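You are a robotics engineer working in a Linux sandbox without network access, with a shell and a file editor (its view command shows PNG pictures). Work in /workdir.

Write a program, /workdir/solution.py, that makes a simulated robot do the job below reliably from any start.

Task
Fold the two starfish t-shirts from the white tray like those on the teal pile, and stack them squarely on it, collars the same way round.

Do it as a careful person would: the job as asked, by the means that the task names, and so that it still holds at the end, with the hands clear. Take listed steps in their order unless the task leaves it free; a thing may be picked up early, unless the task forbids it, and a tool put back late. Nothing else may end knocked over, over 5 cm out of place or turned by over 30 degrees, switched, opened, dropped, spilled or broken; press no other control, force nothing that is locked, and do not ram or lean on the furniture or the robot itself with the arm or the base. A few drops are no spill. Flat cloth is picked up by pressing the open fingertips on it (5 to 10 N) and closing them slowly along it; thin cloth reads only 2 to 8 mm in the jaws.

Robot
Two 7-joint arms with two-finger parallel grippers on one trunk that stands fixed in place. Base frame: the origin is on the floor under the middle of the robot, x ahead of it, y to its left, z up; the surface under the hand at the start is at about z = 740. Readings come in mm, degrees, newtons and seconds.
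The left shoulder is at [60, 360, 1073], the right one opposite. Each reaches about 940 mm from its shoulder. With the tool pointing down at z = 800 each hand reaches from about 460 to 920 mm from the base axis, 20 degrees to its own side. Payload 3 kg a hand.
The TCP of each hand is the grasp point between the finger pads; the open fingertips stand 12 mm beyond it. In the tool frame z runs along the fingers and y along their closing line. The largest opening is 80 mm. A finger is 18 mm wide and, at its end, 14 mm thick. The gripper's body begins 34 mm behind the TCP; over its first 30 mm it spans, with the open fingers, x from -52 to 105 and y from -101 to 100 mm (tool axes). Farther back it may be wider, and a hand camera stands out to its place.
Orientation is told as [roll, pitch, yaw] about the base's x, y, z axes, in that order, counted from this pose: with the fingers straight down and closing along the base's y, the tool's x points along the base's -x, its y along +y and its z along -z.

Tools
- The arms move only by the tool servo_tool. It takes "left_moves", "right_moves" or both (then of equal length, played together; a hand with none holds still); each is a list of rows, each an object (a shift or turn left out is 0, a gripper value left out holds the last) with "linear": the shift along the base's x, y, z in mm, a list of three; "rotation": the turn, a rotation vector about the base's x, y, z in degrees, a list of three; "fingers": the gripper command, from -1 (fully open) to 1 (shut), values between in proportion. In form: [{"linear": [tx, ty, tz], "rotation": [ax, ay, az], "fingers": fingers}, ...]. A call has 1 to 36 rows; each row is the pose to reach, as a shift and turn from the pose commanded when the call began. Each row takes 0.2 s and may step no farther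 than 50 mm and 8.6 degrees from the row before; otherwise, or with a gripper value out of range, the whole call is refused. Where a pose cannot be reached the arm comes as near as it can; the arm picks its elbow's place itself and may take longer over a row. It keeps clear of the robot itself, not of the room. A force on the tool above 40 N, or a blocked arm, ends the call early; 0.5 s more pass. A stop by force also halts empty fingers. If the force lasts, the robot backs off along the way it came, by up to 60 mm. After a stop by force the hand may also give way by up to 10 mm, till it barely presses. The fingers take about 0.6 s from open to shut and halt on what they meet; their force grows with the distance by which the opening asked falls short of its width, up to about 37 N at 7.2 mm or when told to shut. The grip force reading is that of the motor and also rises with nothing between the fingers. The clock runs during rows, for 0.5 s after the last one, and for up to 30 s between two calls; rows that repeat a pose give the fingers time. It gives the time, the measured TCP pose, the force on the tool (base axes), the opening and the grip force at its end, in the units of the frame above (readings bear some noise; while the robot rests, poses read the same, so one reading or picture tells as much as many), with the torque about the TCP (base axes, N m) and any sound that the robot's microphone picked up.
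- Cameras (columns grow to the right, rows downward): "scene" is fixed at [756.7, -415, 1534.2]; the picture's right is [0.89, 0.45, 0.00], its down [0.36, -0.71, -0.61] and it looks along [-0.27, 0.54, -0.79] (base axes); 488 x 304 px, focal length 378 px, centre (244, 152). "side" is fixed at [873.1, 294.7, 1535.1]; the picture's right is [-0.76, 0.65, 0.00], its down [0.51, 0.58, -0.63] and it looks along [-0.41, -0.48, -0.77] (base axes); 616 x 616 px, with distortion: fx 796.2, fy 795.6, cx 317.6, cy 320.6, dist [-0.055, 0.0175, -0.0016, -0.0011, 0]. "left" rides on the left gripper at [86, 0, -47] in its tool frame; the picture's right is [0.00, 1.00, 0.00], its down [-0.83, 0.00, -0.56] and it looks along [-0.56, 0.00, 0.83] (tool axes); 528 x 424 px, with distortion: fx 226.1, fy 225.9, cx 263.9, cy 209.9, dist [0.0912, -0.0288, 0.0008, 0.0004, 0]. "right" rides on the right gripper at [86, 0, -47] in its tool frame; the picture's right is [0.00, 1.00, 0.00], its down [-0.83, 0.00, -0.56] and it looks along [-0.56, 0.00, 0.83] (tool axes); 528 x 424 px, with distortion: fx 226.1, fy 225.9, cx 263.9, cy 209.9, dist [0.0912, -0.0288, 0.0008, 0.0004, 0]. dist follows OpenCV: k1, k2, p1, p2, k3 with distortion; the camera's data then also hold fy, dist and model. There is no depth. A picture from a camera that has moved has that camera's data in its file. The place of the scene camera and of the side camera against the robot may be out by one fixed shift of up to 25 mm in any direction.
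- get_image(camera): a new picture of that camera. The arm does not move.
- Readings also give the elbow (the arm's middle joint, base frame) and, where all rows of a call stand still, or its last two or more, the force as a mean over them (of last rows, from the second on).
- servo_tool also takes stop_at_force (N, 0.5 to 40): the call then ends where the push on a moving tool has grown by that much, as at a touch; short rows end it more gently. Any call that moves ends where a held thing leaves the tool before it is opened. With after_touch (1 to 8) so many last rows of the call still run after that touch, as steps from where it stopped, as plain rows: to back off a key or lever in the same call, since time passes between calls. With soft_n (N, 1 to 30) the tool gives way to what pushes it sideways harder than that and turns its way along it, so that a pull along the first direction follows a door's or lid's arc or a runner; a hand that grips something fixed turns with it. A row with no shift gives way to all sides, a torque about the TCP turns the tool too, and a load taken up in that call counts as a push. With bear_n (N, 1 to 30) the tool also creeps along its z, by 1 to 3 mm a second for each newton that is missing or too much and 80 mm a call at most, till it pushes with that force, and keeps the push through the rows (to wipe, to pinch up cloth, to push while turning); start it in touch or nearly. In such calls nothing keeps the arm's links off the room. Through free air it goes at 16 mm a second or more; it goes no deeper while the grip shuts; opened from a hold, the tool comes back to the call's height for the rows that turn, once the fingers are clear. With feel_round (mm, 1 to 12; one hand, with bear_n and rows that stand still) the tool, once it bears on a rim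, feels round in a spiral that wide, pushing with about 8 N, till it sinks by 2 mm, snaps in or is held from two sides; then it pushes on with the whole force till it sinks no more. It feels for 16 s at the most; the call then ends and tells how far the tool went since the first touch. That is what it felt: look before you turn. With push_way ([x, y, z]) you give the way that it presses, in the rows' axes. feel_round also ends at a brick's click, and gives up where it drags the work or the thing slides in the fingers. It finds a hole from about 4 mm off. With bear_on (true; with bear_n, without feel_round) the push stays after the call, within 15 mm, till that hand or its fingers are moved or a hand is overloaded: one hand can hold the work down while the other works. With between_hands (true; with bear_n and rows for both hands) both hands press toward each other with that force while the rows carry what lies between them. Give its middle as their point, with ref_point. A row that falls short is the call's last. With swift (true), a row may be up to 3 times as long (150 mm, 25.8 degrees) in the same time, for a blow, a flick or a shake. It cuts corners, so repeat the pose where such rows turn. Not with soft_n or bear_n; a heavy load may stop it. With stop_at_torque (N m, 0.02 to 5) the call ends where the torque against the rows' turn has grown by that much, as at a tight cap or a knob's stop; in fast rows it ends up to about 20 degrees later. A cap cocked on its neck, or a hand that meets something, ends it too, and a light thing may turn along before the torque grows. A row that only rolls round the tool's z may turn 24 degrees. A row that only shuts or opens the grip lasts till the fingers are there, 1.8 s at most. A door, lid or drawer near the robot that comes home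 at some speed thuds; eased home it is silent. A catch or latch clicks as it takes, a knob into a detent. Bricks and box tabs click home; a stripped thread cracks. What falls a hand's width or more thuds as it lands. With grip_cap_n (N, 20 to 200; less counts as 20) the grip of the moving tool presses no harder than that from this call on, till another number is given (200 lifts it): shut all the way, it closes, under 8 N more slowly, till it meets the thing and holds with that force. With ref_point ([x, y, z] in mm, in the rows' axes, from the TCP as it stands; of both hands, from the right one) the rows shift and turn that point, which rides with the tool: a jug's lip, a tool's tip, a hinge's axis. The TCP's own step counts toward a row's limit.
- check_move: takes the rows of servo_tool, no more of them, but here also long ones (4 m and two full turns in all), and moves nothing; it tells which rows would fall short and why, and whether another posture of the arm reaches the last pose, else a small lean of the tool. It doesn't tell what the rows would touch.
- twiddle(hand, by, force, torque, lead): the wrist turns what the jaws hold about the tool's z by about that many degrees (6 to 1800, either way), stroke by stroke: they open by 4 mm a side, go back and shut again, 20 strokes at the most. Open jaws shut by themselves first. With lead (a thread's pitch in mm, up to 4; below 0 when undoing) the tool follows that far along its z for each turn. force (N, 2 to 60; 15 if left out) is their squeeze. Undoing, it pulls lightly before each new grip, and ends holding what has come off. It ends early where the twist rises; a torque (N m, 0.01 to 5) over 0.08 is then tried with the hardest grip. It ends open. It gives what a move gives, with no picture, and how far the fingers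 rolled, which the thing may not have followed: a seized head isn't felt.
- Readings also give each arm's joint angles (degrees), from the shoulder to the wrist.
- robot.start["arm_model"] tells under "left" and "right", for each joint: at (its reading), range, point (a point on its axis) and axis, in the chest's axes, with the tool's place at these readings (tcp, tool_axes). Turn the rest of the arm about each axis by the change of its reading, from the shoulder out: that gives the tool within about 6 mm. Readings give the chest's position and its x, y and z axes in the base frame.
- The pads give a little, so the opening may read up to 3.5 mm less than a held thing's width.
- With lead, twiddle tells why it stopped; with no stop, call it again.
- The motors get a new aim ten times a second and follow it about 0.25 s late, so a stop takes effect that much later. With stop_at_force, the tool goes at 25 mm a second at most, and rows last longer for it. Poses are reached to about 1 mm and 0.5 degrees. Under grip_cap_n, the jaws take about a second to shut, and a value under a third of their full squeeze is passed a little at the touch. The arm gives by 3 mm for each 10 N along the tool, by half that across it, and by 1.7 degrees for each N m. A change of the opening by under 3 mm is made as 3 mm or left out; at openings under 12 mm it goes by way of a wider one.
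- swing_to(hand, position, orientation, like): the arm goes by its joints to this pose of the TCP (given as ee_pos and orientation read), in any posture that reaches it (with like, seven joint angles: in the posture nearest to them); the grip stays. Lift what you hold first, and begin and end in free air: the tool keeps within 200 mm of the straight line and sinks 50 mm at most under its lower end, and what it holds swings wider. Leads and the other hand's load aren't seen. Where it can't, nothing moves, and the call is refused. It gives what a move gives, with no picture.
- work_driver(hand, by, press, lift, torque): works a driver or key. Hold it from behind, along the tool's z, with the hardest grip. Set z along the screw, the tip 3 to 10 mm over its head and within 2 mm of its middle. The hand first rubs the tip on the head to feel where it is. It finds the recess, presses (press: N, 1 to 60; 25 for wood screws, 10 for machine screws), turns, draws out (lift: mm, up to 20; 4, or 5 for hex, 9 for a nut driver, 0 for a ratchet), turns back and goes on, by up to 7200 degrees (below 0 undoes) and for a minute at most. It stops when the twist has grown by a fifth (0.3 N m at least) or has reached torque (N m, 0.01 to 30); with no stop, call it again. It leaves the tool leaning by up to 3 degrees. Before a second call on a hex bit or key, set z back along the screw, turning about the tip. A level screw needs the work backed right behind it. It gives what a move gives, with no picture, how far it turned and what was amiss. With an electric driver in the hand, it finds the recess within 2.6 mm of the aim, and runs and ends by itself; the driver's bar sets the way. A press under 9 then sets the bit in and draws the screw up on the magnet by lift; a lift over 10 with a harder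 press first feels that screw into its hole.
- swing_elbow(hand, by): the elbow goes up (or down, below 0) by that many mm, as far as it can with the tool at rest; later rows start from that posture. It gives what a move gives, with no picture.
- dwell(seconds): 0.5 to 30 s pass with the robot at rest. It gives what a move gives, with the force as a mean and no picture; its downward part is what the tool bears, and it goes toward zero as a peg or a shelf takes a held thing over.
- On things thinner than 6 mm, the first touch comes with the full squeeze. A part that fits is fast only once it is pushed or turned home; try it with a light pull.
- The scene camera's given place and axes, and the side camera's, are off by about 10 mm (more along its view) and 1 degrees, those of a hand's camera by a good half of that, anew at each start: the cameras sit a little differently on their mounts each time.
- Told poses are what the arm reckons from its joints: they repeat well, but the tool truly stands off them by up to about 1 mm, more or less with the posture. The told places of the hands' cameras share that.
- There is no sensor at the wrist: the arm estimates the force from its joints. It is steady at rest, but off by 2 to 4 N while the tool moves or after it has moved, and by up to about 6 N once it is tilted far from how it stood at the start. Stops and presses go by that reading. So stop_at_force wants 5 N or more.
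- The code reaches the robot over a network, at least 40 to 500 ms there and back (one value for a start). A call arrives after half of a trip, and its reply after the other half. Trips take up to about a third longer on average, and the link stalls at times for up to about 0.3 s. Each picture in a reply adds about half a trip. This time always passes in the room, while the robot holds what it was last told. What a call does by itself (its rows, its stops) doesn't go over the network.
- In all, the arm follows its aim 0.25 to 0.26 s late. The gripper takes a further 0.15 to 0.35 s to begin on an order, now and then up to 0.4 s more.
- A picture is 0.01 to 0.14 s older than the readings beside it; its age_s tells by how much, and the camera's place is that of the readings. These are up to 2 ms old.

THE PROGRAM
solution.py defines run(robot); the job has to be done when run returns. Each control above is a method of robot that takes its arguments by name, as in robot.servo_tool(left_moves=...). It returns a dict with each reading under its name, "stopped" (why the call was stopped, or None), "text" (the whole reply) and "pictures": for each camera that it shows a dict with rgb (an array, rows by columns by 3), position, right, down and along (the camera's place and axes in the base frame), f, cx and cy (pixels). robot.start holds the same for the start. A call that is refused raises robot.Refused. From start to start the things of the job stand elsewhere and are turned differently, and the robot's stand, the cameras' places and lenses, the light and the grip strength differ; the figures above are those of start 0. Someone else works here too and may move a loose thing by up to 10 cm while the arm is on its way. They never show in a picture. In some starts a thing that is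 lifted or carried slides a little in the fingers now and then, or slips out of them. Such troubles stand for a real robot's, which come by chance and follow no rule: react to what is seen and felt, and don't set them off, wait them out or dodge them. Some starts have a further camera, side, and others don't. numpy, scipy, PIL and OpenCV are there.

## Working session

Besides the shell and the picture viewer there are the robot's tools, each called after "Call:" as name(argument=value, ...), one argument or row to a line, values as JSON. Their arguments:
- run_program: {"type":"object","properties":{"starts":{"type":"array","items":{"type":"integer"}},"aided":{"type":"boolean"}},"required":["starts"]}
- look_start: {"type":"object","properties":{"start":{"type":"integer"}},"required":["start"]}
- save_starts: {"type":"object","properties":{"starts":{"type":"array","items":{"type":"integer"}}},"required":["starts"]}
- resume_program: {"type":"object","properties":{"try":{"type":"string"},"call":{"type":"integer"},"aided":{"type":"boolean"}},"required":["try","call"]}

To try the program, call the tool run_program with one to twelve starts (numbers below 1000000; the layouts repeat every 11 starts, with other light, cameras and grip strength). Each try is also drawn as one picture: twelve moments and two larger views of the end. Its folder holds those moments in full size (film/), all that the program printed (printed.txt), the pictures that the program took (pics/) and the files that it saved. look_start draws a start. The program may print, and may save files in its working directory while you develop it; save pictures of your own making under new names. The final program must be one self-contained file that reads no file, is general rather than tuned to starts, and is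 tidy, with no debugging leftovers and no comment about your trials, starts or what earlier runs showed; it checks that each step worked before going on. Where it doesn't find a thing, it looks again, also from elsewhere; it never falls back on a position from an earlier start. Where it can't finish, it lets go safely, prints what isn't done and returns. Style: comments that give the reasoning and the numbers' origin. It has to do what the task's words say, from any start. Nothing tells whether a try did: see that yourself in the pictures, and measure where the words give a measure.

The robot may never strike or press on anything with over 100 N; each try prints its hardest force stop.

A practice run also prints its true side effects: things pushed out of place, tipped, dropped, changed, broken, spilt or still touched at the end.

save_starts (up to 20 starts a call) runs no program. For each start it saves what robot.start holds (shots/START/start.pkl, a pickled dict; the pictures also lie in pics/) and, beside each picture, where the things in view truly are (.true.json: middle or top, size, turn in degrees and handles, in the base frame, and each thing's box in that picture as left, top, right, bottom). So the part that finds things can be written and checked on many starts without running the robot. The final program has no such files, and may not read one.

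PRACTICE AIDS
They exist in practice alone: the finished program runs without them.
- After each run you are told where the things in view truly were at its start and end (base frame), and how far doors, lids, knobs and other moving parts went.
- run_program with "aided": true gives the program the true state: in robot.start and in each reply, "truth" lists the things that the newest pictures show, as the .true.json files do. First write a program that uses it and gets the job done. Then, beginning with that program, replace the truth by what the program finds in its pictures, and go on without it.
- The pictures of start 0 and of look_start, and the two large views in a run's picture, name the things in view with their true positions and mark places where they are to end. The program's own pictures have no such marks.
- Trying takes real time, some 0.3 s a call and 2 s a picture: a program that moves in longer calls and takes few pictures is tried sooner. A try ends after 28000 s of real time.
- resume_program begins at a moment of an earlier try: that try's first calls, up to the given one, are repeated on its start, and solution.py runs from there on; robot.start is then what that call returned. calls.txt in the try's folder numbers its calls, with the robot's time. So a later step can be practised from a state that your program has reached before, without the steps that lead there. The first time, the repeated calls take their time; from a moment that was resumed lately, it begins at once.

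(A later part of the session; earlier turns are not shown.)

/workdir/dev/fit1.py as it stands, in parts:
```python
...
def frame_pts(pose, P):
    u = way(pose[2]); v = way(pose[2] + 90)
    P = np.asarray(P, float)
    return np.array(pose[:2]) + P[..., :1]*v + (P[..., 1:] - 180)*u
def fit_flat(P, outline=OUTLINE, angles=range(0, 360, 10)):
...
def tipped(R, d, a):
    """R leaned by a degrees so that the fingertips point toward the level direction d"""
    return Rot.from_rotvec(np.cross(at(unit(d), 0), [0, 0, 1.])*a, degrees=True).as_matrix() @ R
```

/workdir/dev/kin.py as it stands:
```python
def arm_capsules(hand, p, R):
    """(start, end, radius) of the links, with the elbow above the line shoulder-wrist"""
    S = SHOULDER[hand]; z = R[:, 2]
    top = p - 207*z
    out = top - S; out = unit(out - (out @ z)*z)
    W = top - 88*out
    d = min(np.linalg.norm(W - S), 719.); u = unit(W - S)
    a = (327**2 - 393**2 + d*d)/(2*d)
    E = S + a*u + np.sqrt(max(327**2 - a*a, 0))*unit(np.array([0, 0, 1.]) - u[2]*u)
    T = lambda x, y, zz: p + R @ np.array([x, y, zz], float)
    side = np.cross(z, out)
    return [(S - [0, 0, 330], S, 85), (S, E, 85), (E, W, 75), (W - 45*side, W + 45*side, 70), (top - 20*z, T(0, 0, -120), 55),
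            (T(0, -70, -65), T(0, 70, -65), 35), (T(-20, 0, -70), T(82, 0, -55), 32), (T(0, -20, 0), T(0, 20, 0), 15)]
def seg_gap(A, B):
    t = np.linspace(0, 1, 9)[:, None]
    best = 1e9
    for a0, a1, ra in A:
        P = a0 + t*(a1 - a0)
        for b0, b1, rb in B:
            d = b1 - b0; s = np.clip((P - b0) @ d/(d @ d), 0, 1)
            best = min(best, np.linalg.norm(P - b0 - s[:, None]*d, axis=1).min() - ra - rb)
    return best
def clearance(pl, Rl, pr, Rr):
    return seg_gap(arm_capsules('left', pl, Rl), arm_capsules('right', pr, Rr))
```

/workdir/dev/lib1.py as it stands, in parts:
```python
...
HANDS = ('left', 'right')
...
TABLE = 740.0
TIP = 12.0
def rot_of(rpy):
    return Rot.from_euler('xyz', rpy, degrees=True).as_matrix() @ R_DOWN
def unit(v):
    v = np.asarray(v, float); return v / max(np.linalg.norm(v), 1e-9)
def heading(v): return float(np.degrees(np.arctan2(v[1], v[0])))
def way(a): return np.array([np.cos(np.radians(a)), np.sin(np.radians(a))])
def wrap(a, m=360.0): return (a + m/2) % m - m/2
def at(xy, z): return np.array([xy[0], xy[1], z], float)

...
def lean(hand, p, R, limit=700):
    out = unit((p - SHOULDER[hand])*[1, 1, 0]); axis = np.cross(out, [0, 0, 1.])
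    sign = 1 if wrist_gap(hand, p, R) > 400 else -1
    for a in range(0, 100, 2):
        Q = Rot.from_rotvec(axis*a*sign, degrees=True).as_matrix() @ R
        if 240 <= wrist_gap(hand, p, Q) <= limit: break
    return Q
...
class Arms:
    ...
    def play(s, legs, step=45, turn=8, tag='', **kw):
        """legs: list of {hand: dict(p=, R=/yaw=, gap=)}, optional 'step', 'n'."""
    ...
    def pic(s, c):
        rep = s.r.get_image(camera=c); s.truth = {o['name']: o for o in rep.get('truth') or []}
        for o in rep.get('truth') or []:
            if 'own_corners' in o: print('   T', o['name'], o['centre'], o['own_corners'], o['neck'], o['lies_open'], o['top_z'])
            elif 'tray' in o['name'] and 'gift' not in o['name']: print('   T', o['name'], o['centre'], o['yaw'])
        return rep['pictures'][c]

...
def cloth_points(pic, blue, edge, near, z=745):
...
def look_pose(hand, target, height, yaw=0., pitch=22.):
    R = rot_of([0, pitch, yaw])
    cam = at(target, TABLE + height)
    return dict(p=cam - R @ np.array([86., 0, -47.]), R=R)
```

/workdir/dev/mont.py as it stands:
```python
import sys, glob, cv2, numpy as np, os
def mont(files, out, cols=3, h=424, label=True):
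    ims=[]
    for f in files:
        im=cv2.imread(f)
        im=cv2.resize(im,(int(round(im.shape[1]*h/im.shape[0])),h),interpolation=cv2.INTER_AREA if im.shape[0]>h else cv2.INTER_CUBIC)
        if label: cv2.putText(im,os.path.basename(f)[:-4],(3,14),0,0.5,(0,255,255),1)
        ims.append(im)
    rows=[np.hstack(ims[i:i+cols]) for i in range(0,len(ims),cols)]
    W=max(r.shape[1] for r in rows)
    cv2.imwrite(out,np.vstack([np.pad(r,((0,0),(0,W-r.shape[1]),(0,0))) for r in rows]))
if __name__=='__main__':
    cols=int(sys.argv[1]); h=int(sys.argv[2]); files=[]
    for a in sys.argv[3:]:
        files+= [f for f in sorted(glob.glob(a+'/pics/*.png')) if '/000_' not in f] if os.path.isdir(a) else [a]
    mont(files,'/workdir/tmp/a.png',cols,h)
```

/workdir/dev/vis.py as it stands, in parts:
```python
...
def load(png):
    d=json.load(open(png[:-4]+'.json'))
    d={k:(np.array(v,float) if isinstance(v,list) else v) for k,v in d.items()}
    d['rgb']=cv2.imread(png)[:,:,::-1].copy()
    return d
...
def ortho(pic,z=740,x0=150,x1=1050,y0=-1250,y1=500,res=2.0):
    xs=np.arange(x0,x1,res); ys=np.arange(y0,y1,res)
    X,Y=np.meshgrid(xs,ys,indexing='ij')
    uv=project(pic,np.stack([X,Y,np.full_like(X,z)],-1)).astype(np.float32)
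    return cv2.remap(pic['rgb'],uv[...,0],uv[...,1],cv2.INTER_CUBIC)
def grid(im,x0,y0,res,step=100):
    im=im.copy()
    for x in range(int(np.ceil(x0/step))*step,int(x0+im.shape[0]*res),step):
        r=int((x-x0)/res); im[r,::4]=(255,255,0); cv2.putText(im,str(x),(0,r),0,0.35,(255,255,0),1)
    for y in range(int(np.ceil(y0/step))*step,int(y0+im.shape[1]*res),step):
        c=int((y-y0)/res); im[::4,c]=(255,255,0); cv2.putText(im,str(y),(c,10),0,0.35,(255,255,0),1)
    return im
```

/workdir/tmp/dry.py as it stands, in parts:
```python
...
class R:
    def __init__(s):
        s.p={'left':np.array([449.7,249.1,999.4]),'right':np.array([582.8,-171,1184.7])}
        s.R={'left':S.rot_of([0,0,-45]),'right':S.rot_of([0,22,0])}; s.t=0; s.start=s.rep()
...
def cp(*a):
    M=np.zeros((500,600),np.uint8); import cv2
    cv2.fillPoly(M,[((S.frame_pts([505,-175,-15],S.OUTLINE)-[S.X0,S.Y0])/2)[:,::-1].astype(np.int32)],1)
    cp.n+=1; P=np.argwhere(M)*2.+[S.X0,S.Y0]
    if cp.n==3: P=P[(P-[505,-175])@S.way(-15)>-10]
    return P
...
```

Call:
resume_program(
  try="007_start5",
  call=42,
  aided=true,
)

```text
start 5: the program ran to its end; ended at 217 s after 48 calls; force stops 1, the hardest at 60 N; side effects: none; picture: runs/008_start5/film.png
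truly, at the start (base frame, mm): orange t-shirt middle [391.0, -185.0, 780.0], its own corners (two of the hem, then the upper outer ends) [[460.0, -137.0, 751.0], [380.0, -153.0, 746.0], [299.0, -148.0, 746.0], [449.0, -246.0, 751.0]], the middle of its top edge [329.0, -248.0, 755.0], 19% lying open; blue t-shirt middle [780.0, -72.0, 770.0], its own corners (two of the hem, then the upper outer ends) [[827.0, -49.0, 742.0], [815.0, -109.0, 741.0], [794.0, -151.0, 741.0], [749.0, -42.0, 741.0]], the middle of its top edge [794.0, -129.0, 768.0], 20% lying open; blue gift tray middle [608.0, 340.0, 755.0], turned -90.0 degrees; t-shirt tray middle [469.0, -148.0, 762.0], turned -69.0 degrees
truly, at the end (base frame, mm): orange t-shirt middle [793.0, -523.0, 780.0], its own corners (two of the hem, then the upper outer ends) [[814.0, -605.0, 751.0], [827.0, -524.0, 746.0], [860.0, -449.0, 747.0], [714.0, -557.0, 751.0]], the middle of its top edge [755.0, -443.0, 755.0], 19% lying open; blue t-shirt middle [591.0, -255.0, 751.0], its own corners (two of the hem, then the upper outer ends) [[602.0, -297.0, 758.0], [624.0, -292.0, 764.0], [610.0, -271.0, 745.0], [567.0, -383.0, 741.0]], the middle of its top edge [689.0, -246.0, 742.0], 36% lying open; folded teal t-shirt middle [456.0, -842.0, 770.0], turned -94.0 degrees; folded teal t-shirt middle [458.0, -840.0, 750.0], turned -95.0 degrees; blue gift tray middle [608.0, 340.0, 755.0], turned -90.0 degrees; t-shirt tray middle [800.0, -609.0, 762.0], turned -180.0 degrees
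, -246.0, 742.0] 0.36 786.0
let go     n=5 t=210.4 dt=2.6 real=3 | r [329.3, -832.9, 865.6] err=1 F=[-2.5, 3.3, -2.2] gap=45.4 
     >> ['stops so far: 1, the hardest at 60 N']
look       n=14 t=213.9 dt=3.5 real=4 | r [521.2, -843.8, 994.8] err=1 F=[-1.9, 2.1, 2.3] gap=80.0 
     >> ['stops so far: 1, the hardest at 60 N']
   T orange t-shirt [793.0, -523.0, 780.0] [[814.0, -605.0, 751.0], [827.0, -524.0, 746.0], [860.0, -449.0, 747.0], [714.0, -557.0, 751.0]] [755.0, -443.0, 755.0] 0.19 860.0
   T blue t-shirt [591.0, -255.0, 751.0] [[602.0, -297.0, 758.0], [624.0, -292.0, 764.0], [610.0, -271.0, 745.0], [567.0, -383.0, 741.0]] [689.0, -246.0, 742.0] 0.36 786.0
   T t-shirt tray [800.0, -609.0, 762.0] -180.0
{'orange t-shirt': {'name': 'orange t-shirt', 'centre': [793.0, -523.0, 780.0], 'corners': [[716.0, -584.0, 748.0], [847.0, -601.0, 759.0], [873.0, -449.0, 763.0], [746.0, -446.0, 754.0]], 'top_z': 860.0, 'own_corners': [[814.0, -605.0, 751.0], [827.0, -524.0, 746.0], [860.0, -449.0, 747.0], [714.0, -557.0, 751.0]], 'lies_open': 0.19, 'neck': [755.0, -443.0, 755.0]}, 'blue t-shirt': {'name': 'blue t-shirt', 'centre': [591.0, -255.0, 751.0], 'corners': [[502.0, -393.0, 743.0], [579.0, -409.0, 750.0], [697.0, -162.0, 743.0], [554.0, -132.0, 751.0]], 'top_z': 786.0, 'own_corners': [[602.0, -297.0, 758.0], [624.0, -292.0, 764.0], [610.0, -271.0, 745.0], [567.0, -383.0, 741.0]], 'lies_open': 0.36, 'neck': [689.0, -246.0, 742.0]}, 'folded teal t-shirt': {'name': 'folded teal t-shirt', 'centre': [458.0, -840.0, 750.0], 'size': [180.0, 199.0, 20.0], 'yaw': -95.0, 'tilt': 0, 'foot_top_z': [737.0, 762.0]}, 'blue gift tray': {'name': 'blue gift tray', 'centre': [608.0, 340.0, 755.0], 'size': [220.0, 440.0, 30.0], 'yaw': -90.0, 'tilt': 0, 'foot_top_z': [740.0, 770.0]}, 't-shirt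 tray': {'name': 't-shirt tray', 'centre': [800.0, -609.0, 762.0], 'size': [190.0, 360.0, 45.0], 'yaw': -180.0, 'tilt': 0, 'foot_top_z': [740.0, 785.0]}}
look       n=10 t=216.9 dt=3.0 real=3 | r [421.5, -705.8, 843.0] err=0 F=[-1.9, 0.8, -0.2] gap=80.0 
     >> ['stops so far: 1, the hardest at 60 N']
   T orange t-shirt [793.0, -523.0, 780.0] [[814.0, -605.0, 751.0], [827.0, -524.0, 746.0], [860.0, -449.0, 747.0], [714.0, -557.0, 751.0]] [755.0, -443.0, 755.0] 0.19 860.0
   T blue t-shirt [591.0, -255.0, 751.0] [[602.0, -297.0, 758.0], [624.0, -292.0, 764.0], [610.0, -271.0, 745.0], [567.0, -383.0, 741.0]] [689.0, -246.0, 742.0] 0.36 786.0
   T t-shirt tray [800.0, -609.0, 762.0] -180.0
```

```bash
cd /workdir; grep -v -e 'T orange' -e 'T t-shirt' -e 'stops so far: 1, the hardest at 60 N.\]$' runs/008_start5/printed.txt | cut -c1-260 | head -70; cat runs/008_start5/calls.txt | tail -50 | tr '\n' ';'; python3 dev/mont.py 5 320 runs/008_start5
```

```text
pre        n=11 t=110.7 dt=3.7 real=4 | l [429.6, 130.2, 950.4] err=1 F=[0.0, -0.4, 0.4] gap=29.8 | r [688.7, -109.2, 950.9] err=2 F=[-0.5, 0.9, 0.6] gap=30.2 
pre        n=11 t=113.7 dt=3.0 real=3 | l [456.2, 2.5, 849.2] err=1 F=[1.0, 1.3, 0.5] gap=29.8 | r [710.6, -53.1, 849.5] err=1 F=[-1.4, 2.0, -0.1] gap=30.2 
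down       n=3 t=115.8 dt=2.1 real=10 | l [455.8, 1.0, 762.7] err=1 F=[1.9, 0.7, -0.3] gap=29.8 | r [709.4, -51.0, 762.0] err=1 F=[0.0, 0.0, -0.8] gap=30.2 
close      n=4 t=118.1 dt=2.3 real=23 | l [455.8, 1.0, 754.5] err=8 F=[-1.3, -0.6, 6.8] gap=1.9 | r [710.3, -50.8, 754.6] err=7 F=[-0.7, 0.5, 6.3] gap=3.7 
up         n=17 t=122.4 dt=4.3 real=48 | l [755.8, -107.5, 1137.9] err=2 F=[0.2, 2.3, -1.5] gap=1.9 | r [688.3, -359.1, 1136.2] err=4 F=[-1.3, 0.4, -0.8] gap=3.5 
stretch    n=10 t=124.1 dt=1.7 real=15 | l [759.5, -94.7, 1138.9] err=26 F=[-2.7, 0.4, 0.5] gap=1.9 | r [684.7, -372.1, 1137.6] err=26 F=[-0.9, 2.1, 1.5] gap=3.5 stopped in row 5 (right hand): the force on the tool changed by as much as was asked; the commande
     >> ["stopped in row 5 (right hand): the force on the tool changed by as much as was asked; the commanded pose now lies on the row's line, as far along as the tool got"]
span 277.3107899122482 1.0539740929379768
   T blue t-shirt [721.0, -242.0, 938.0] [[682.0, -387.0, 1127.0], [764.0, -88.0, 1132.0], [797.0, -88.0, 816.0], [657.0, -383.0, 817.0]] [719.0, -243.0, 760.0] 0.11 1137.0
   T blue t-shirt [722.0, -242.0, 938.0] [[682.0, -387.0, 1127.0], [764.0, -88.0, 1132.0], [800.0, -85.0, 818.0], [659.0, -384.0, 817.0]] [724.0, -244.0, 760.0] 0.11 1137.0
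lay        n=13 t=128.2 dt=4.1 real=30 | l [385.9, 0.4, 765.0] err=0 F=[0.8, 1.0, -0.7] gap=1.9 | r [314.0, -267.5, 765.0] err=1 F=[-0.2, 2.3, 0.8] gap=3.5 
let go     n=4 t=134.5 dt=6.3 real=39 | l [386.4, 0.6, 844.6] err=1 F=[-2.4, -1.0, -2.8] gap=29.9 | r [314.3, -268.1, 845.1] err=1 F=[1.8, 0.6, -0.4] gap=30.5 
look       n=9 t=137.3 dt=2.8 real=4 | l [419.8, 150.2, 950.6] err=1 F=[0.6, -1.2, 0.2] gap=29.9 | r [566.8, -174.3, 1143.9] err=1 F=[0.7, 1.3, 0.0] gap=79.7 
   T blue t-shirt [516.0, -193.0, 744.0] [[282.0, -265.0, 755.0], [374.0, 7.0, 751.0], [684.0, -24.0, 747.0], [564.0, -370.0, 741.0]] [686.0, -249.0, 742.0] 0.96 764.0
fit [ 513.7847818  -190.13034877  342.61279336] 0.9338422391857506
pre        n=22 t=142.8 dt=5.5 real=5 | r [653.6, -21.1, 900.5] err=1 F=[1.3, 1.6, 0.3] gap=30.0 
down       n=7 t=145.1 dt=2.3 real=5 | l [394.9, -7.0, 761.3] err=1 F=[0.2, -0.7, -0.1] gap=29.9 | r [652.4, -20.8, 762.2] err=0 F=[-2.1, 1.2, -0.3] gap=30.0 
close      n=4 t=147.7 dt=2.6 real=20 | l [395.4, -7.3, 754.2] err=7 F=[-1.2, -2.1, 6.6] gap=2.8 | r [652.5, -20.7, 754.9] err=7 F=[-2.1, 2.8, 6.1] gap=2.3 
arc        n=8 t=150.1 dt=2.4 real=21 | l [364.3, -102.4, 763.5] err=3 F=[0.1, 0.8, 0.4] gap=2.6 | r [583.5, -239.9, 763.1] err=3 F=[-2.2, 3.5, 1.6] gap=2.3 
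   T blue t-shirt [508.0, -211.0, 746.0] [[283.0, -255.0, 755.0], [347.0, -92.0, 765.0], [608.0, -245.0, 762.0], [560.0, -368.0, 741.0]] [686.0, -241.0, 742.0] 0.73 765.0
let go     n=4 t=152.4 dt=2.3 real=11 | l [364.9, -103.3, 843.0] err=1 F=[-0.7, 0.0, -1.4] gap=29.6 | r [583.8, -240.4, 842.4] err=1 F=[0.6, -0.1, 0.2] gap=30.4 
down       n=6 t=155.2 dt=2.8 real=5 | l [311.8, -272.5, 763.4] err=1 F=[-1.5, 0.2, -0.9] gap=29.6 | r [531.5, -407.7, 762.5] err=1 F=[-1.5, 1.6, 2.4] gap=30.4 
close      n=4 t=157.8 dt=2.6 real=16 | l [311.6, -273.1, 753.9] err=10 F=[-0.7, 2.7, 6.9] gap=0.0 | r [531.6, -407.5, 752.5] err=10 F=[-3.8, 1.2, 6.2] gap=0.0 
arc        n=8 t=160.8 dt=3.0 real=11 | l [341.9, -175.7, 762.1] err=4 F=[-1.4, -0.6, 0.1] gap=0.0 | r [599.2, -190.2, 763.8] err=2 F=[-1.1, 2.3, 0.5] gap=0.0 
   T blue t-shirt [507.0, -212.0, 745.0] [[282.0, -264.0, 753.0], [339.0, -119.0, 757.0], [600.0, -255.0, 763.0], [558.0, -373.0, 741.0]] [686.0, -241.0, 742.0] 0.74 764.0
let go     n=4 t=164.4 dt=3.6 real=13 | l [341.9, -175.2, 842.2] err=1 F=[-1.6, 1.6, -2.3] gap=30.0 | r [600.0, -190.8, 843.1] err=1 F=[-1.5, 2.3, -0.1] gap=30.0 
off        n=11 t=167.5 dt=3.1 real=3 | l [380.3, 50.0, 899.8] err=0 F=[-1.0, -0.1, -2.2] gap=30.0 | r [600.0, -249.2, 1000.1] err=1 F=[-3.8, 1.4, 0.7] gap=30.0 
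look       n=10 t=170.4 dt=2.9 real=2 | l [419.6, 150.5, 950.6] err=1 F=[-2.2, -2.1, -1.1] gap=30.0 | r [567.6, -174.9, 1144.5] err=1 F=[0.1, 2.2, 0.5] gap=80.0 
   T blue t-shirt [507.0, -211.0, 745.0] [[282.0, -264.0, 753.0], [339.0, -119.0, 757.0], [599.0, -252.0, 763.0], [558.0, -373.0, 741.0]] [686.0, -241.0, 742.0] 0.74 764.0
strip [-190.05563779 -177.30270223   83.32949394   92.14997785] -26.4459036618114 367.69262698474404
pre        n=8 t=173.3 dt=2.9 real=2 | l [310.4, -176.5, 849.4] err=1 F=[-1.1, -0.8, 0.5] gap=30.0 | r [559.6, -480.2, 1050.3] err=1 F=[-1.0, 3.7, 1.2] gap=80.0 
down       n=3 t=174.6 dt=1.3 real=2 | l [310.1, -175.8, 762.3] err=0 F=[-0.7, 0.3, -0.5] gap=30.0 
close      n=4 t=176.9 dt=2.3 real=9 | l [310.7, -176.4, 755.0] err=7 F=[0.3, 1.3, 7.3] gap=2.2 
arc        n=23 t=182.5 dt=5.6 real=35 | l [651.1, -285.1, 803.2] err=29 F=[0.9, -0.5, 2.1] gap=1.9 stopped in row 20 (left hand): the force on the tool passed its limit at 60 N (the readings are from after the stop); the commanded pose is now the measured one
     >> ['left hand out of reach, approached as far as the arm can: row 20 (row 20: joint 2 at its end (1 is at the shoulder); short by 3.0 mm and 4.0 degrees)', 'stops so far: 1, the hardest at 60 N', 'stopped in row 20 (left hand): the force on the tool pass
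   T blue t-shirt [590.0, -254.0, 752.0] [[600.0, -294.0, 760.0], [617.0, -292.0, 770.0], [609.0, -271.0, 745.0], [567.0, -383.0, 741.0]] [689.0, -246.0, 742.0] 0.35 811.0
let go     n=4 t=185.8 dt=3.3 real=19 | l [649.9, -284.9, 881.1] err=2 F=[1.1, 1.7, 0.1] gap=29.9 
look       n=11 t=189.6 dt=3.8 real=7 | l [420.8, 151.0, 950.4] err=1 F=[0.0, -1.2, 0.6] gap=29.9 | r [661.4, -217.3, 1064.1] err=0 F=[0.3, 0.5, -0.2] gap=80.0 
   T blue t-shirt [591.0, -255.0, 751.0] [[602.0, -297.0, 758.0], [624.0, -292.0, 764.0], [610.0, -271.0, 745.0], [567.0, -383.0, 741.0]] [689.0, -246.0, 742.0] 0.36 786.0
packet [-194.37428982 -188.12681498   75.16412139   85.34447239] 189.15068005258445 385.52605823397414
down       n=12 t=193.8 dt=4.2 real=4 | r [516.8, -249.9, 777.4] err=1 F=[-0.5, 1.7, 1.0] gap=50.0 
close      n=4 t=196.0 dt=2.2 real=8 | r [517.2, -250.2, 771.5] err=6 F=[-1.8, 1.0, 0.1] gap=0.0 
lift       n=8 t=198.3 dt=2.3 real=4 | r [659.9, -295.1, 1010.5] err=1 F=[-1.9, 2.5, 0.1] gap=0.0 
   T blue t-shirt [591.0, -255.0, 751.0] [[602.0, -297.0, 758.0], [624.0, -292.0, 764.0], [610.0, -271.0, 745.0], [567.0, -383.0, 741.0]] [689.0, -246.0, 742.0] 0.36 786.0
   T blue t-shirt [591.0, -255.0, 751.0] [[602.0, -297.0, 758.0], [624.0, -292.0, 764.0], [610.0, -271.0, 745.0], [567.0, -383.0, 741.0]] [689.0, -246.0, 742.0] 0.36 786.0
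carry      n=22 t=204.2 dt=5.9 real=6 | r [568.7, -851.1, 999.2] err=1 F=[0.1, 2.8, 0.3] gap=0.0 
   T blue t-shirt [591.0, -255.0, 751.0] [[602.0, -297.0, 758.0], [624.0, -292.0, 764.0], [610.0, -271.0, 745.0], [567.0, -383.0, 741.0]] [689.0, -246.0, 742.0] 0.36 786.0
place      n=12 t=207.8 dt=3.6 real=4 | r [379.4, -837.1, 806.4] err=1 F=[-2.3, 2.6, -0.9] gap=0.0 
   T blue t-shirt [591.0, -255.0, 751.0] [[602.0, -297.0, 758.0], [624.0, -292.0, 764.0], [610.0, -271.0, 745.0], [567.0, -383.0, 741.0]] [689.0, -246.0, 742.0] 0.36 786.0
let go     n=5 t=210.4 dt=2.6 real=3 | r [329.3, -832.9, 865.6] err=1 F=[-2.5, 3.3, -2.2] gap=45.4 
look       n=14 t=213.9 dt=3.5 real=4 | r [521.2, -843.8, 994.8] err=1 F=[-1.9, 2.1, 2.3] gap=80.0 
   T blue t-shirt [591.0, -255.0, 751.0] [[602.0, -297.0, 758.0], [624.0, -292.0, 764.0], [610.0, -271.0, 745.0], [567.0, -383.0, 741.0]] [689.0, -246.0, 742.0] 0.36 786.0
{'orange t-shirt': {'name': 'orange t-shirt', 'centre': [793.0, -523.0, 780.0], 'corners': [[716.0, -584.0, 748.0], [847.0, -601.0, 759.0], [873.0, -449.0, 763.0], [746.0, -446.0, 754.0]], 'top_z': 860.0, 'own_corners': [[814.0, -605.0, 751.0], [827.0, -524.0,
look       n=10 t=216.9 dt=3.0 real=3 | r [421.5, -705.8, 843.0] err=0 F=[-1.9, 0.8, -0.2] gap=80.0 
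   T blue t-shirt [591.0, -255.0, 751.0] [[602.0, -297.0, 758.0], [624.0, -292.0, 764.0], [610.0, -271.0, 745.0], [567.0, -383.0, 741.0]] [689.0, -246.0, 742.0] 0.36 786.0
41 106.8 s servo_tool;42 107.0 s get_image;43 110.7 s servo_tool;44 113.7 s servo_tool;45 115.8 s servo_tool;46 118.1 s servo_tool;47 122.4 s servo_tool;48 124.1 s servo_tool;49 124.4 s get_image;50 124.7 s get_image;51 128.2 s servo_tool;52 134.5 s servo_tool;53 137.3 s servo_tool;54 137.5 s get_image;55 142.8 s servo_tool;56 145.1 s servo_tool;57 147.7 s servo_tool;58 150.1 s servo_tool;59 150.3 s get_image;60 152.4 s servo_tool;61 155.2 s servo_tool;62 157.8 s servo_tool;63 160.8 s servo_tool;64 161.2 s get_image;65 164.4 s servo_tool;66 167.5 s servo_tool;67 170.4 s servo_tool;68 170.6 s get_image;69 173.3 s servo_tool;70 174.6 s servo_tool;71 176.9 s servo_tool;72 182.5 s servo_tool;73 182.7 s get_image;74 185.8 s servo_tool;75 189.6 s servo_tool;76 189.8 s get_image;77 193.8 s servo_tool;78 196.0 s servo_tool;79 198.3 s servo_tool;80 198.5 s get_image;81 198.8 s get_image;82 204.2 s servo_tool;83 204.5 s get_image;84 207.8 s servo_tool;85 208.0 s get_image;86 210.4 s servo_tool;87 213.9 s servo_tool;88 214.1 s get_image;89 216.9 s servo_tool;90 217.1 s get_image;
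```

View /workdir/tmp/a.png

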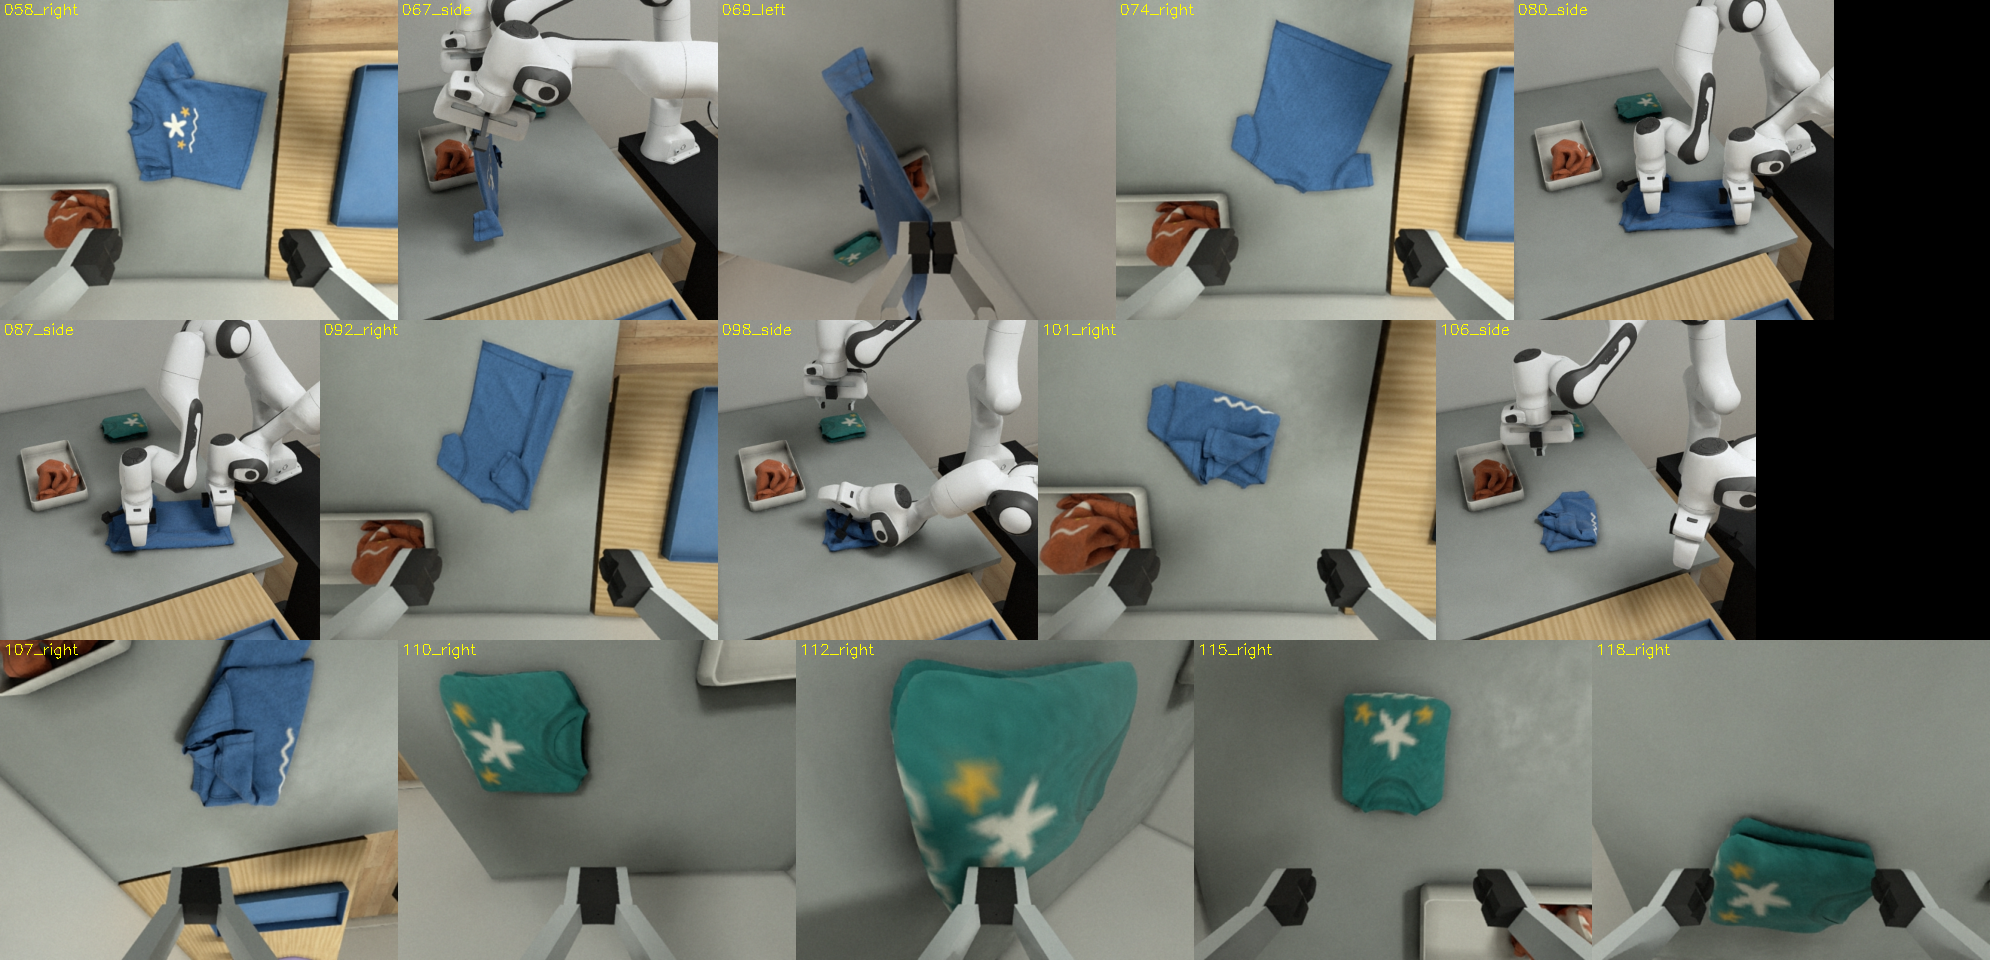

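```bash
cd /workdir; ls -l --time-style=full-iso runs/008_start5 runs/008_start5/pics | cut -c24- | grep -v json; python3 - <<'E'
import sys; sys.path.insert(0,'dev')
from vis import *
ims=[grid(ortho(load(f'runs/008_start5/pics/{n}_right.png'),z,220,780,-480,80,1.0),220,-480,1.0,50) for n,z in (('074',744),('092',746),('101',752))]
cv2.imwrite('tmp/a.png',np.hstack(ims)[:,:,::-1])
E
```

```text
t    1903 1970-01-01 00:00:00.000000000 +0000 calls.txt
t    4096 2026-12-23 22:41:16.130625740 +0000 film
t 1286616 1970-01-01 00:00:00.000000000 +0000 film.png
t    4096 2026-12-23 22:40:45.011186609 +0000 pics
t   12728 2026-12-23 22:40:45.018624603 +0000 printed.txt
t   13606 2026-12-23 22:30:47.377769711 +0000 solution.py



t 320718 1970-01-01 00:00:00.000000000 +0000 058_right.png
t 567738 1970-01-01 00:00:00.000000000 +0000 067_side.png
t 284854 1970-01-01 00:00:00.000000000 +0000 069_left.png
t 318667 1970-01-01 00:00:00.000000000 +0000 074_right.png
t 571708 1970-01-01 00:00:00.000000000 +0000 080_side.png
t 572009 1970-01-01 00:00:00.000000000 +0000 087_side.png
t 315602 1970-01-01 00:00:00.000000000 +0000 092_right.png
t 569882 1970-01-01 00:00:00.000000000 +0000 098_side.png
t 315096 1970-01-01 00:00:00.000000000 +0000 101_right.png
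t 568674 1970-01-01 00:00:00.000000000 +0000 106_side.png
t 318018 1970-01-01 00:00:00.000000000 +0000 107_right.png
t 300347 1970-01-01 00:00:00.000000000 +0000 110_right.png
t 301132 1970-01-01 00:00:00.000000000 +0000 112_right.png
t 302923 1970-01-01 00:00:00.000000000 +0000 115_right.png
t 299746 1970-01-01 00:00:00.000000000 +0000 118_right.png
```

View /workdir/tmp/a.png

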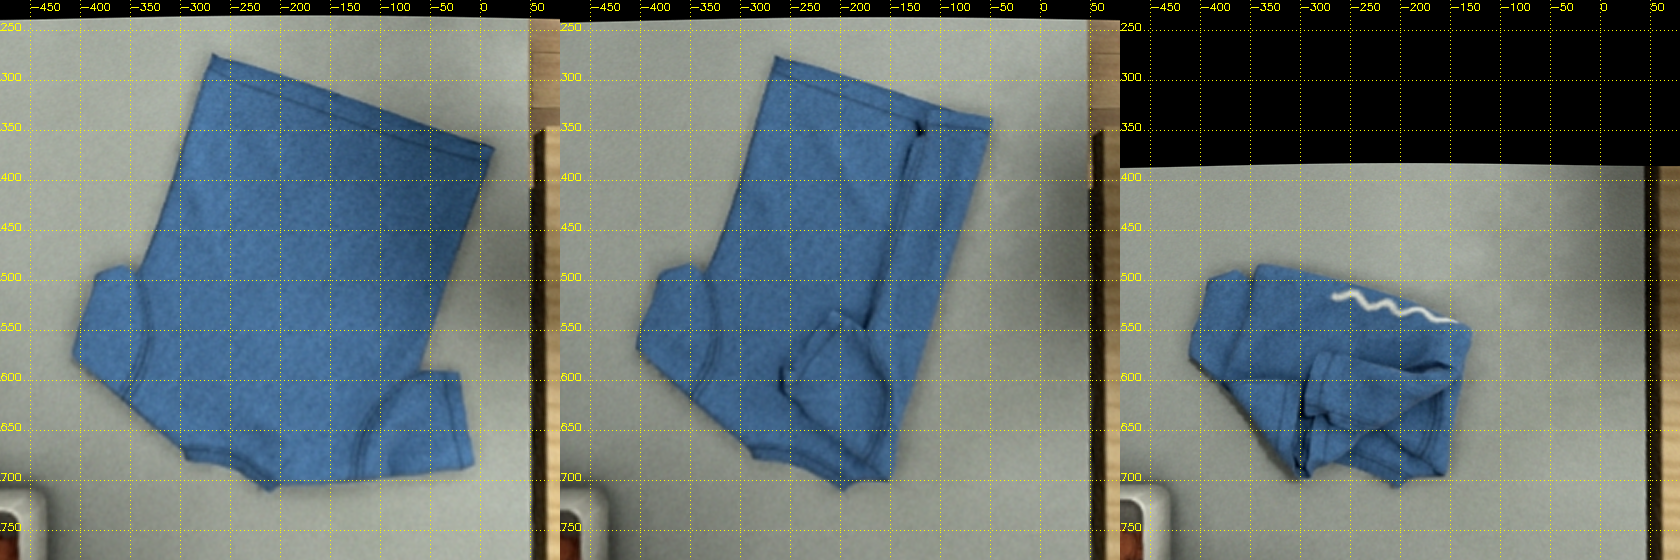

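```bash
cd /workdir; cat > dev/exp4.py <<'E'
def pinch(A, goals, gap=30, rise=8, hover=830, n=4):
    A.play([{h: dict(p=at(g[0], hover), R=g[1], gap=gap) for h, g in goals.items()},
            {h: dict(p=at(g[0], TABLE+TIP+rise)) for h, g in goals.items()}], tag='down')
    A.play([{'n': n, **{h: {} for h in goals}}, {h: dict(gap=0) for h in goals}], bear_n=7, tag='close')

def look(A, c, h=480):
    A.play([{'left': dict(p=[420, 130, 950], yaw=-45, gap=30), 'right': dict(**look_pose('right', c, h), gap=80)}], tag='look', turn=8.5, step=49)
    return A.pic('right')

def arc(A, goals, ends, z_end, height=0.75, n=8):
    legs = []
    for k in range(1, n+1):
        a = np.pi*k/n; leg = {}
        for h, (p, R) in goals.items():
            r = np.linalg.norm(ends[h] - p)/2; t = (1 - np.cos(a))/2
            q = at(p + t*(ends[h] - p), 756 + t*(z_end - 756) + height*r*np.sin(a))
            leg[h] = dict(p=q, R=lean(h, q, R, 708))
        legs.append(leg)
    A.play(legs, tag='arc', step=49)

def let_go(A, hands, gap=30, up=80):
    A.play([{h: dict(gap=gap) for h in hands}, {h: dict(p=A.p[h]+[0, 0, up]) for h in hands}], tag='let go')
Y = lambda a: rot_of([0, 0, a])
def run(robot):
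    A = Arms(robot); edge = 50; th = 0.; c = np.array([495., -190.]); u = way(th); v = way(th+90)
    L, Rr = np.array([688., -115.]), np.array([612., -355.]); a = heading(L - Rr) - 90
    A.play([{'right': dict(p=at(Rr, 900), yaw=a+90, gap=30), 'left': dict(p=at(L+[0, 40], 900), yaw=a-90)}], tag='pre')
    pinch(A, {'left': (L, Y(a-90)), 'right': (Rr, Y(a+90))})
    half = np.linalg.norm(L - Rr)/2
    def both(s, z, w=None, t=th, cc=c):
        uu, vv = way(t), way(t+90); w = half if w is None else w
        return {'left': dict(p=at(cc + s*uu + w*vv, z), yaw=t-90), 'right': dict(p=at(cc + s*uu - w*vv, z), yaw=t+90)}
    s0, s1 = -215, 160
    A.play([both(100, 900, t=-12, cc=c-[0, 30]), both(-30, 1080), both(s0, 1125)], tag='up')
    A.play([both(s0, 1125, half+30)], step=3, stop_at_force=5, tag='stretch')
    half = np.linalg.norm(A.p['left'] - A.p['right'])/2 - 3
    A.pic('side')
    k = s1 - s0
    A.play([both(s0 + .08*k, 1050), both(s0 + .46*k, 885), both(s0 + .84*k, 790), both(s1, 765)], tag='lay')
    let_go(A, HANDS)
    P = cloth_points(look(A, c), True, edge, c)
    pose, q = fit_flat(P); print('fit', pose, q)
    th = wrap(pose[2]); u = way(th); v = way(th+90); F = lambda x, y: frame_pts(pose, [x, y]); W = 85
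    for s in (1, -1):
        S, T = (P - pose[:2]) @ u + 180, s*((P - pose[:2]) @ v)
        hem = S[np.abs(T - 125) < 8].min(); xh = T[np.abs(S - hem - 18) < 5].max() - 13
        m = S > 215; k = np.argmax(np.where(m, T + 0.3*S, -1e9)); tip = np.array([T[k], S[k]])
        near = np.hypot(T - tip[0], S - tip[1]) < 45; g = tip + 20*unit(np.array([T[near].mean(), S[near].mean()]) - tip)
        print('hem', hem, xh, 'sleeve', tip, g)
        goals = {'left': (F(xh*s, hem + 16), Y(th)), 'right': (F(g[0]*s, g[1]), Y(th + 180))}
        ends = {'left': F((2*W - xh + 3)*s, hem + 16), 'right': F((2*W - g[0] + 5)*s, g[1])}
        A.play([{'right': dict(p=[660, -250, 980], yaw=85, gap=30)}, {'right': dict(p=at(goals['right'][0], 880), yaw=th+180), 'left': dict(p=at(goals['left'][0], 880), yaw=th)}], tag='pre')
        pinch(A, goals)
        arc(A, goals, ends, 766)
        let_go(A, HANDS)
        A.play([{'left': dict(p=[380, 50, 900], yaw=-30), 'right': dict(p=[620, -280, 1000], yaw=80)}], tag='off')
        P = cloth_points(look(A, c), True, edge, c)
    S, T = (P - pose[:2]) @ u + 180, (P - pose[:2]) @ v
    m = np.abs(S - S.min() - 25) < 8; lo, hi = T[m].min(), T[m].max(); top = S.max()
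    print('strip', np.percentile(T, [0, 1, 99, 100]), lo, hi, S.min(), top)
    goals, ends = {}, {}
    for h, x, s in (('left', hi - 18, 1), ('right', lo + 18, -1)):
        hem = S[np.abs(T - x) < 6].min()
        goals[h] = (F(x, hem + 14), lean(h, at(F(x, hem + 14), 756), tipped(Y(th - 90*s), -s*v, 8))); ends[h] = F(x, top - 28)
    A.play([{h: dict(p=at(goals[h][0] + s*40*v, 880), R=goals[h][1], gap=34) for h, s in (('left', 1), ('right', -1))}], tag='pre')
    pinch(A, goals, gap=34, rise=12, n=6)
    A.pic('side')
    arc(A, goals, ends, 778, n=12, height=0.6)
    A.pic('side')
    let_go(A, HANDS)
    A.play([{'left': dict(p=[560, 20, 900], yaw=-70)}], tag='off')
    P = cloth_points(look(A, F(0, 270), 400), True, edge, c, 752)
    S, T = (P - pose[:2]) @ u + 180, (P - pose[:2]) @ v
    mid = (np.percentile(T, 1) + np.percentile(T, 99))/2; m = np.abs(T - mid) < 20
    fold, top = S[m].min(), S.max(); print('packet', np.percentile(T, [0, 1, 99, 100]), fold, top)
    yaw = th + 90; g = F(mid, fold + 16)
    pinch(A, {'right': (g, Y(yaw))}, gap=50, rise=18, hover=850, n=9)
    A.pic('right')
    A.play([{'right': dict(p=at(g + 20*u, 830))}, {'right': dict(p=at(g + 90*u, 930))}, {'right': dict(p=at(g + 150*u, 1010))}], tag='lift')
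    A.pic('side'); A.pic('right')
    pc, ph = np.array([457., -842.]), -4.; d = way(ph); R0 = rot_of([0, 0, ph - 90])
    A.play([{'right': dict(p=[540, -550, 1010], yaw=(yaw + ph - 90)/2)}, {'right': dict(p=at(pc + 110*d, 1000), R=R0)}], tag='carry')
    A.pic('right')
    A.play([{'right': dict(p=at(pc + 95*d, 965), R=R0)}, {'right': dict(p=at(pc + 20*d, 915), R=tipped(R0, d, 12))},
            {'right': dict(p=at(pc - 45*d, 850), R=tipped(R0, d, 25))}, {'right': dict(p=at(pc - 80*d, 806), R=tipped(R0, d, 35))}], tag='place', step=30)
    A.pic('right')
    A.play([{'right': dict(gap=45)}, {'right': dict(p=A.p['right'] + at(-50*d, 60))}], tag='let go')
    A.play([{'right': dict(**look_pose('right', pc, 330), gap=80)}], tag='look')
    A.pic('right')
    A.play([{'right': look_pose('right', pc + [-60, 220], 150, -75, 0)}], tag='look')
    A.pic('right')
E
cat dev/lib1.py dev/fit1.py dev/exp4.py > solution.py
python3 - <<'E'
s=open('/workdir/tmp/dry.py').read()
s=s.replace("[449.7,249.1,999.4]","[420,150,950.]").replace("[582.8,-171,1184.7]","[567,-174,1144.]").replace("[505,-175,-15]","[495,-190,0]")
s=s.replace("    if cp.n==3: P=P[(P-[505,-175])@S.way(-15)>-10]","    if cp.n>=2: P=P[P[:,1]<-190+88]\n    if cp.n>=3: P=P[P[:,1]>-190-88]\n    if cp.n>=4: P=P[P[:,0]>485]")
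open('/workdir/tmp/dry.py','w').write(s)
E
python3 tmp/dry.py | sed 's/err=0 F=.0, 0, 0. gap=30//g; s/real=0//' | awk '/clearance/{c=$0;next}{print c" "$0}' | cut -c1-150
```

```text
   clearance 116 [677, 465] pre        n=10 t=2.5 dt=2.5  | l [688.0, -75.0, 900.0]  | r [612.0, -355.0, 900.0]  
   clearance 83 [707, 476] down       n=4 t=3.8 dt=1.3  | l [688.0, -115.0, 760.0]  | r [612.0, -355.0, 760.0]  
   clearance 83 [707, 476] close      n=5 t=5.3 dt=1.5  | l [688.0, -115.0, 760.0]  | r [612.0, -355.0, 760.0]  
   clearance 84 [468, 293] up         n=15 t=8.8 dt=3.5  | l [280.0, -64.1, 1125.0]  | r [280.0, -315.9, 1125.0]  
   clearance 124 [446, 291] stretch    n=10 t=11.3 dt=2.5  | l [280.0, -34.2, 1125.0]  | r [280.0, -345.8, 1125.0]  
   clearance 135 [635, 517] lay        n=13 t=14.4 dt=3.1  | l [655.0, -37.2, 765.0]  | r [655.0, -342.8, 765.0]  
   clearance 135 [628, 508] let go     n=3 t=15.5 dt=1.1  | l [655.0, -37.2, 845.0]  | r [655.0, -342.8, 845.0]  
   clearance 135 [349, 595] look       n=11 t=18.2 dt=2.7  | l [420.0, 130.0, 950.0]  | r [557.1, -190.0, 1144.2]  
   clearance 135 [349, 595] fit [ 4.94537212e+02 -1.89954564e+02 -1.19023881e-01] 0.9998599047352199
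   clearance 135 [349, 595] hem -6.8109262945411615 132.61244672373977 sleeve [216.11917082 259.01400176] [196.17823909 260.54998405]
   clearance -12 [406, 544] pre        n=23 t=23.3 dt=5.1  | l [324.0, -56.9, 880.0]  | r [575.5, 6.0, 880.0]  
   clearance -8 [419, 554] down       n=4 t=24.6 dt=1.3  | l [324.0, -57.0, 760.0]  | r [575.5, 6.1, 760.0]  
   clearance 6 [419, 554] close      n=5 t=26.1 dt=1.5  | l [324.0, -57.0, 760.0]  | r [575.5, 6.1, 760.0]  
   clearance 12 [496, 459] arc        n=8 t=28.2 dt=2.1  | l [323.8, -149.2, 766.0]  | r [575.1, -211.3, 766.0]  
   clearance 26 [486, 449] let go     n=3 t=29.3 dt=1.1  | l [323.8, -149.2, 846.0]  | r [575.1, -211.3, 846.0]  
   clearance 40 [359, 496] off        n=13 t=32.4 dt=3.1  | l [380.0, 50.0, 900.0]  | r [620.0, -280.0, 1000.0]  
   clearance 208 [349, 595] look       n=10 t=34.9 dt=2.5  | l [420.0, 130.0, 950.0]  | r [557.1, -190.0, 1144.2]  
   clearance 208 [349, 595] hem -6.2915870135236105 133.4035420823304 sleeve [215.87989705 259.91142003] [195.94289561 261.49760217]
   clearance -15 [644, 429] pre        n=23 t=40.0 dt=5.1  | l [324.0, -323.0, 880.0]  | r [575.6, -386.1, 880.0]  
   clearance -8 [653, 441] down       n=4 t=41.3 dt=1.3  | l [324.0, -323.0, 760.0]  | r [575.6, -386.1, 760.0]  
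   clearance 13 [653, 441] close      n=5 t=42.8 dt=1.5  | l [324.0, -323.0, 760.0]  | r [575.6, -386.1, 760.0]  
   clearance 2 [567, 473] arc        n=8 t=44.9 dt=2.1  | l [324.1, -229.2, 766.0]  | r [576.1, -169.1, 766.0]  
   clearance -17 [558, 463] let go     n=3 t=46.0 dt=1.1  | l [324.1, -229.2, 846.0]  | r [576.1, -169.1, 846.0]  
   clearance -13 [359, 496] off        n=13 t=49.1 dt=3.1  | l [380.0, 50.0, 900.0]  | r [620.0, -280.0, 1000.0]  
   clearance 208 [349, 595] look       n=10 t=51.6 dt=2.5  | l [420.0, 130.0, 950.0]  | r [557.2, -190.0, 1144.2]  
   clearance 208 [349, 595] strip [-86.44106397 -85.77427388  85.63131395  86.29810404] -86.40782625909685 85.62088561475434 -12.611487064378593 367.5
   clearance 111 [400, 217] pre        n=12 t=54.5 dt=2.9  | l [318.1, -82.0, 880.0]  | r [317.9, -298.0, 880.0]  
   clearance 43 [449, 242] down       n=4 t=55.8 dt=1.3  | l [318.0, -122.0, 764.0]  | r [318.0, -258.0, 764.0]  
   clearance 43 [449, 242] close      n=7 t=57.7 dt=1.9  | l [318.0, -122.0, 764.0]  | r [318.0, -258.0, 764.0]  
   clearance 29 [667, 558] arc        n=12 t=60.6 dt=2.9  | l [654.2, -122.6, 778.0]  | r [653.9, -258.7, 778.0]  
   clearance 29 [660, 553] let go     n=3 t=61.7 dt=1.1  | l [654.2, -122.6, 858.0]  | r [653.9, -258.7, 858.0]  
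   clearance 52 [518, 553] off        n=4 t=63.0 dt=1.3  | l [560.0, 20.0, 900.0]  
   clearance 143 [349, 641] look       n=11 t=65.7 dt=2.7  | l [420.0, 130.0, 950.0]  | r [646.7, -190.2, 1064.2]  
   clearance 143 [349, 641] packet [-86.06298498 -85.72666086  85.96177992  86.29810404] 171.42135363121707 367.5497268620163
   clearance 157 [349, 397] down       n=14 t=69.0 dt=3.3  | r [501.9, -189.8, 770.0]  
   clearance 160 [349, 397] close      n=10 t=71.5 dt=2.5  | r [501.9, -189.8, 770.0]  
   clearance 158 [349, 547] lift       n=8 t=73.6 dt=2.1  | r [652.0, -190.2, 1010.0]  
   clearance 228 [349, 631] carry      n=24 t=78.9 dt=5.3  | r [566.7, -849.7, 1000.0]  
   clearance 415 [349, 439] place      n=12 t=81.8 dt=2.9  | r [377.2, -836.4, 806.0]  
   clearance 415 [349, 405] let go     n=3 t=82.9 dt=1.1  | r [327.3, -832.9, 866.0]  
   clearance 415 [349, 651] look       n=14 t=86.2 dt=3.3  | r [519.2, -842.0, 994.2]  
   clearance 415 [349, 411] look       n=10 t=88.7 dt=2.5  | r [419.2, -705.1, 843.0]  
```

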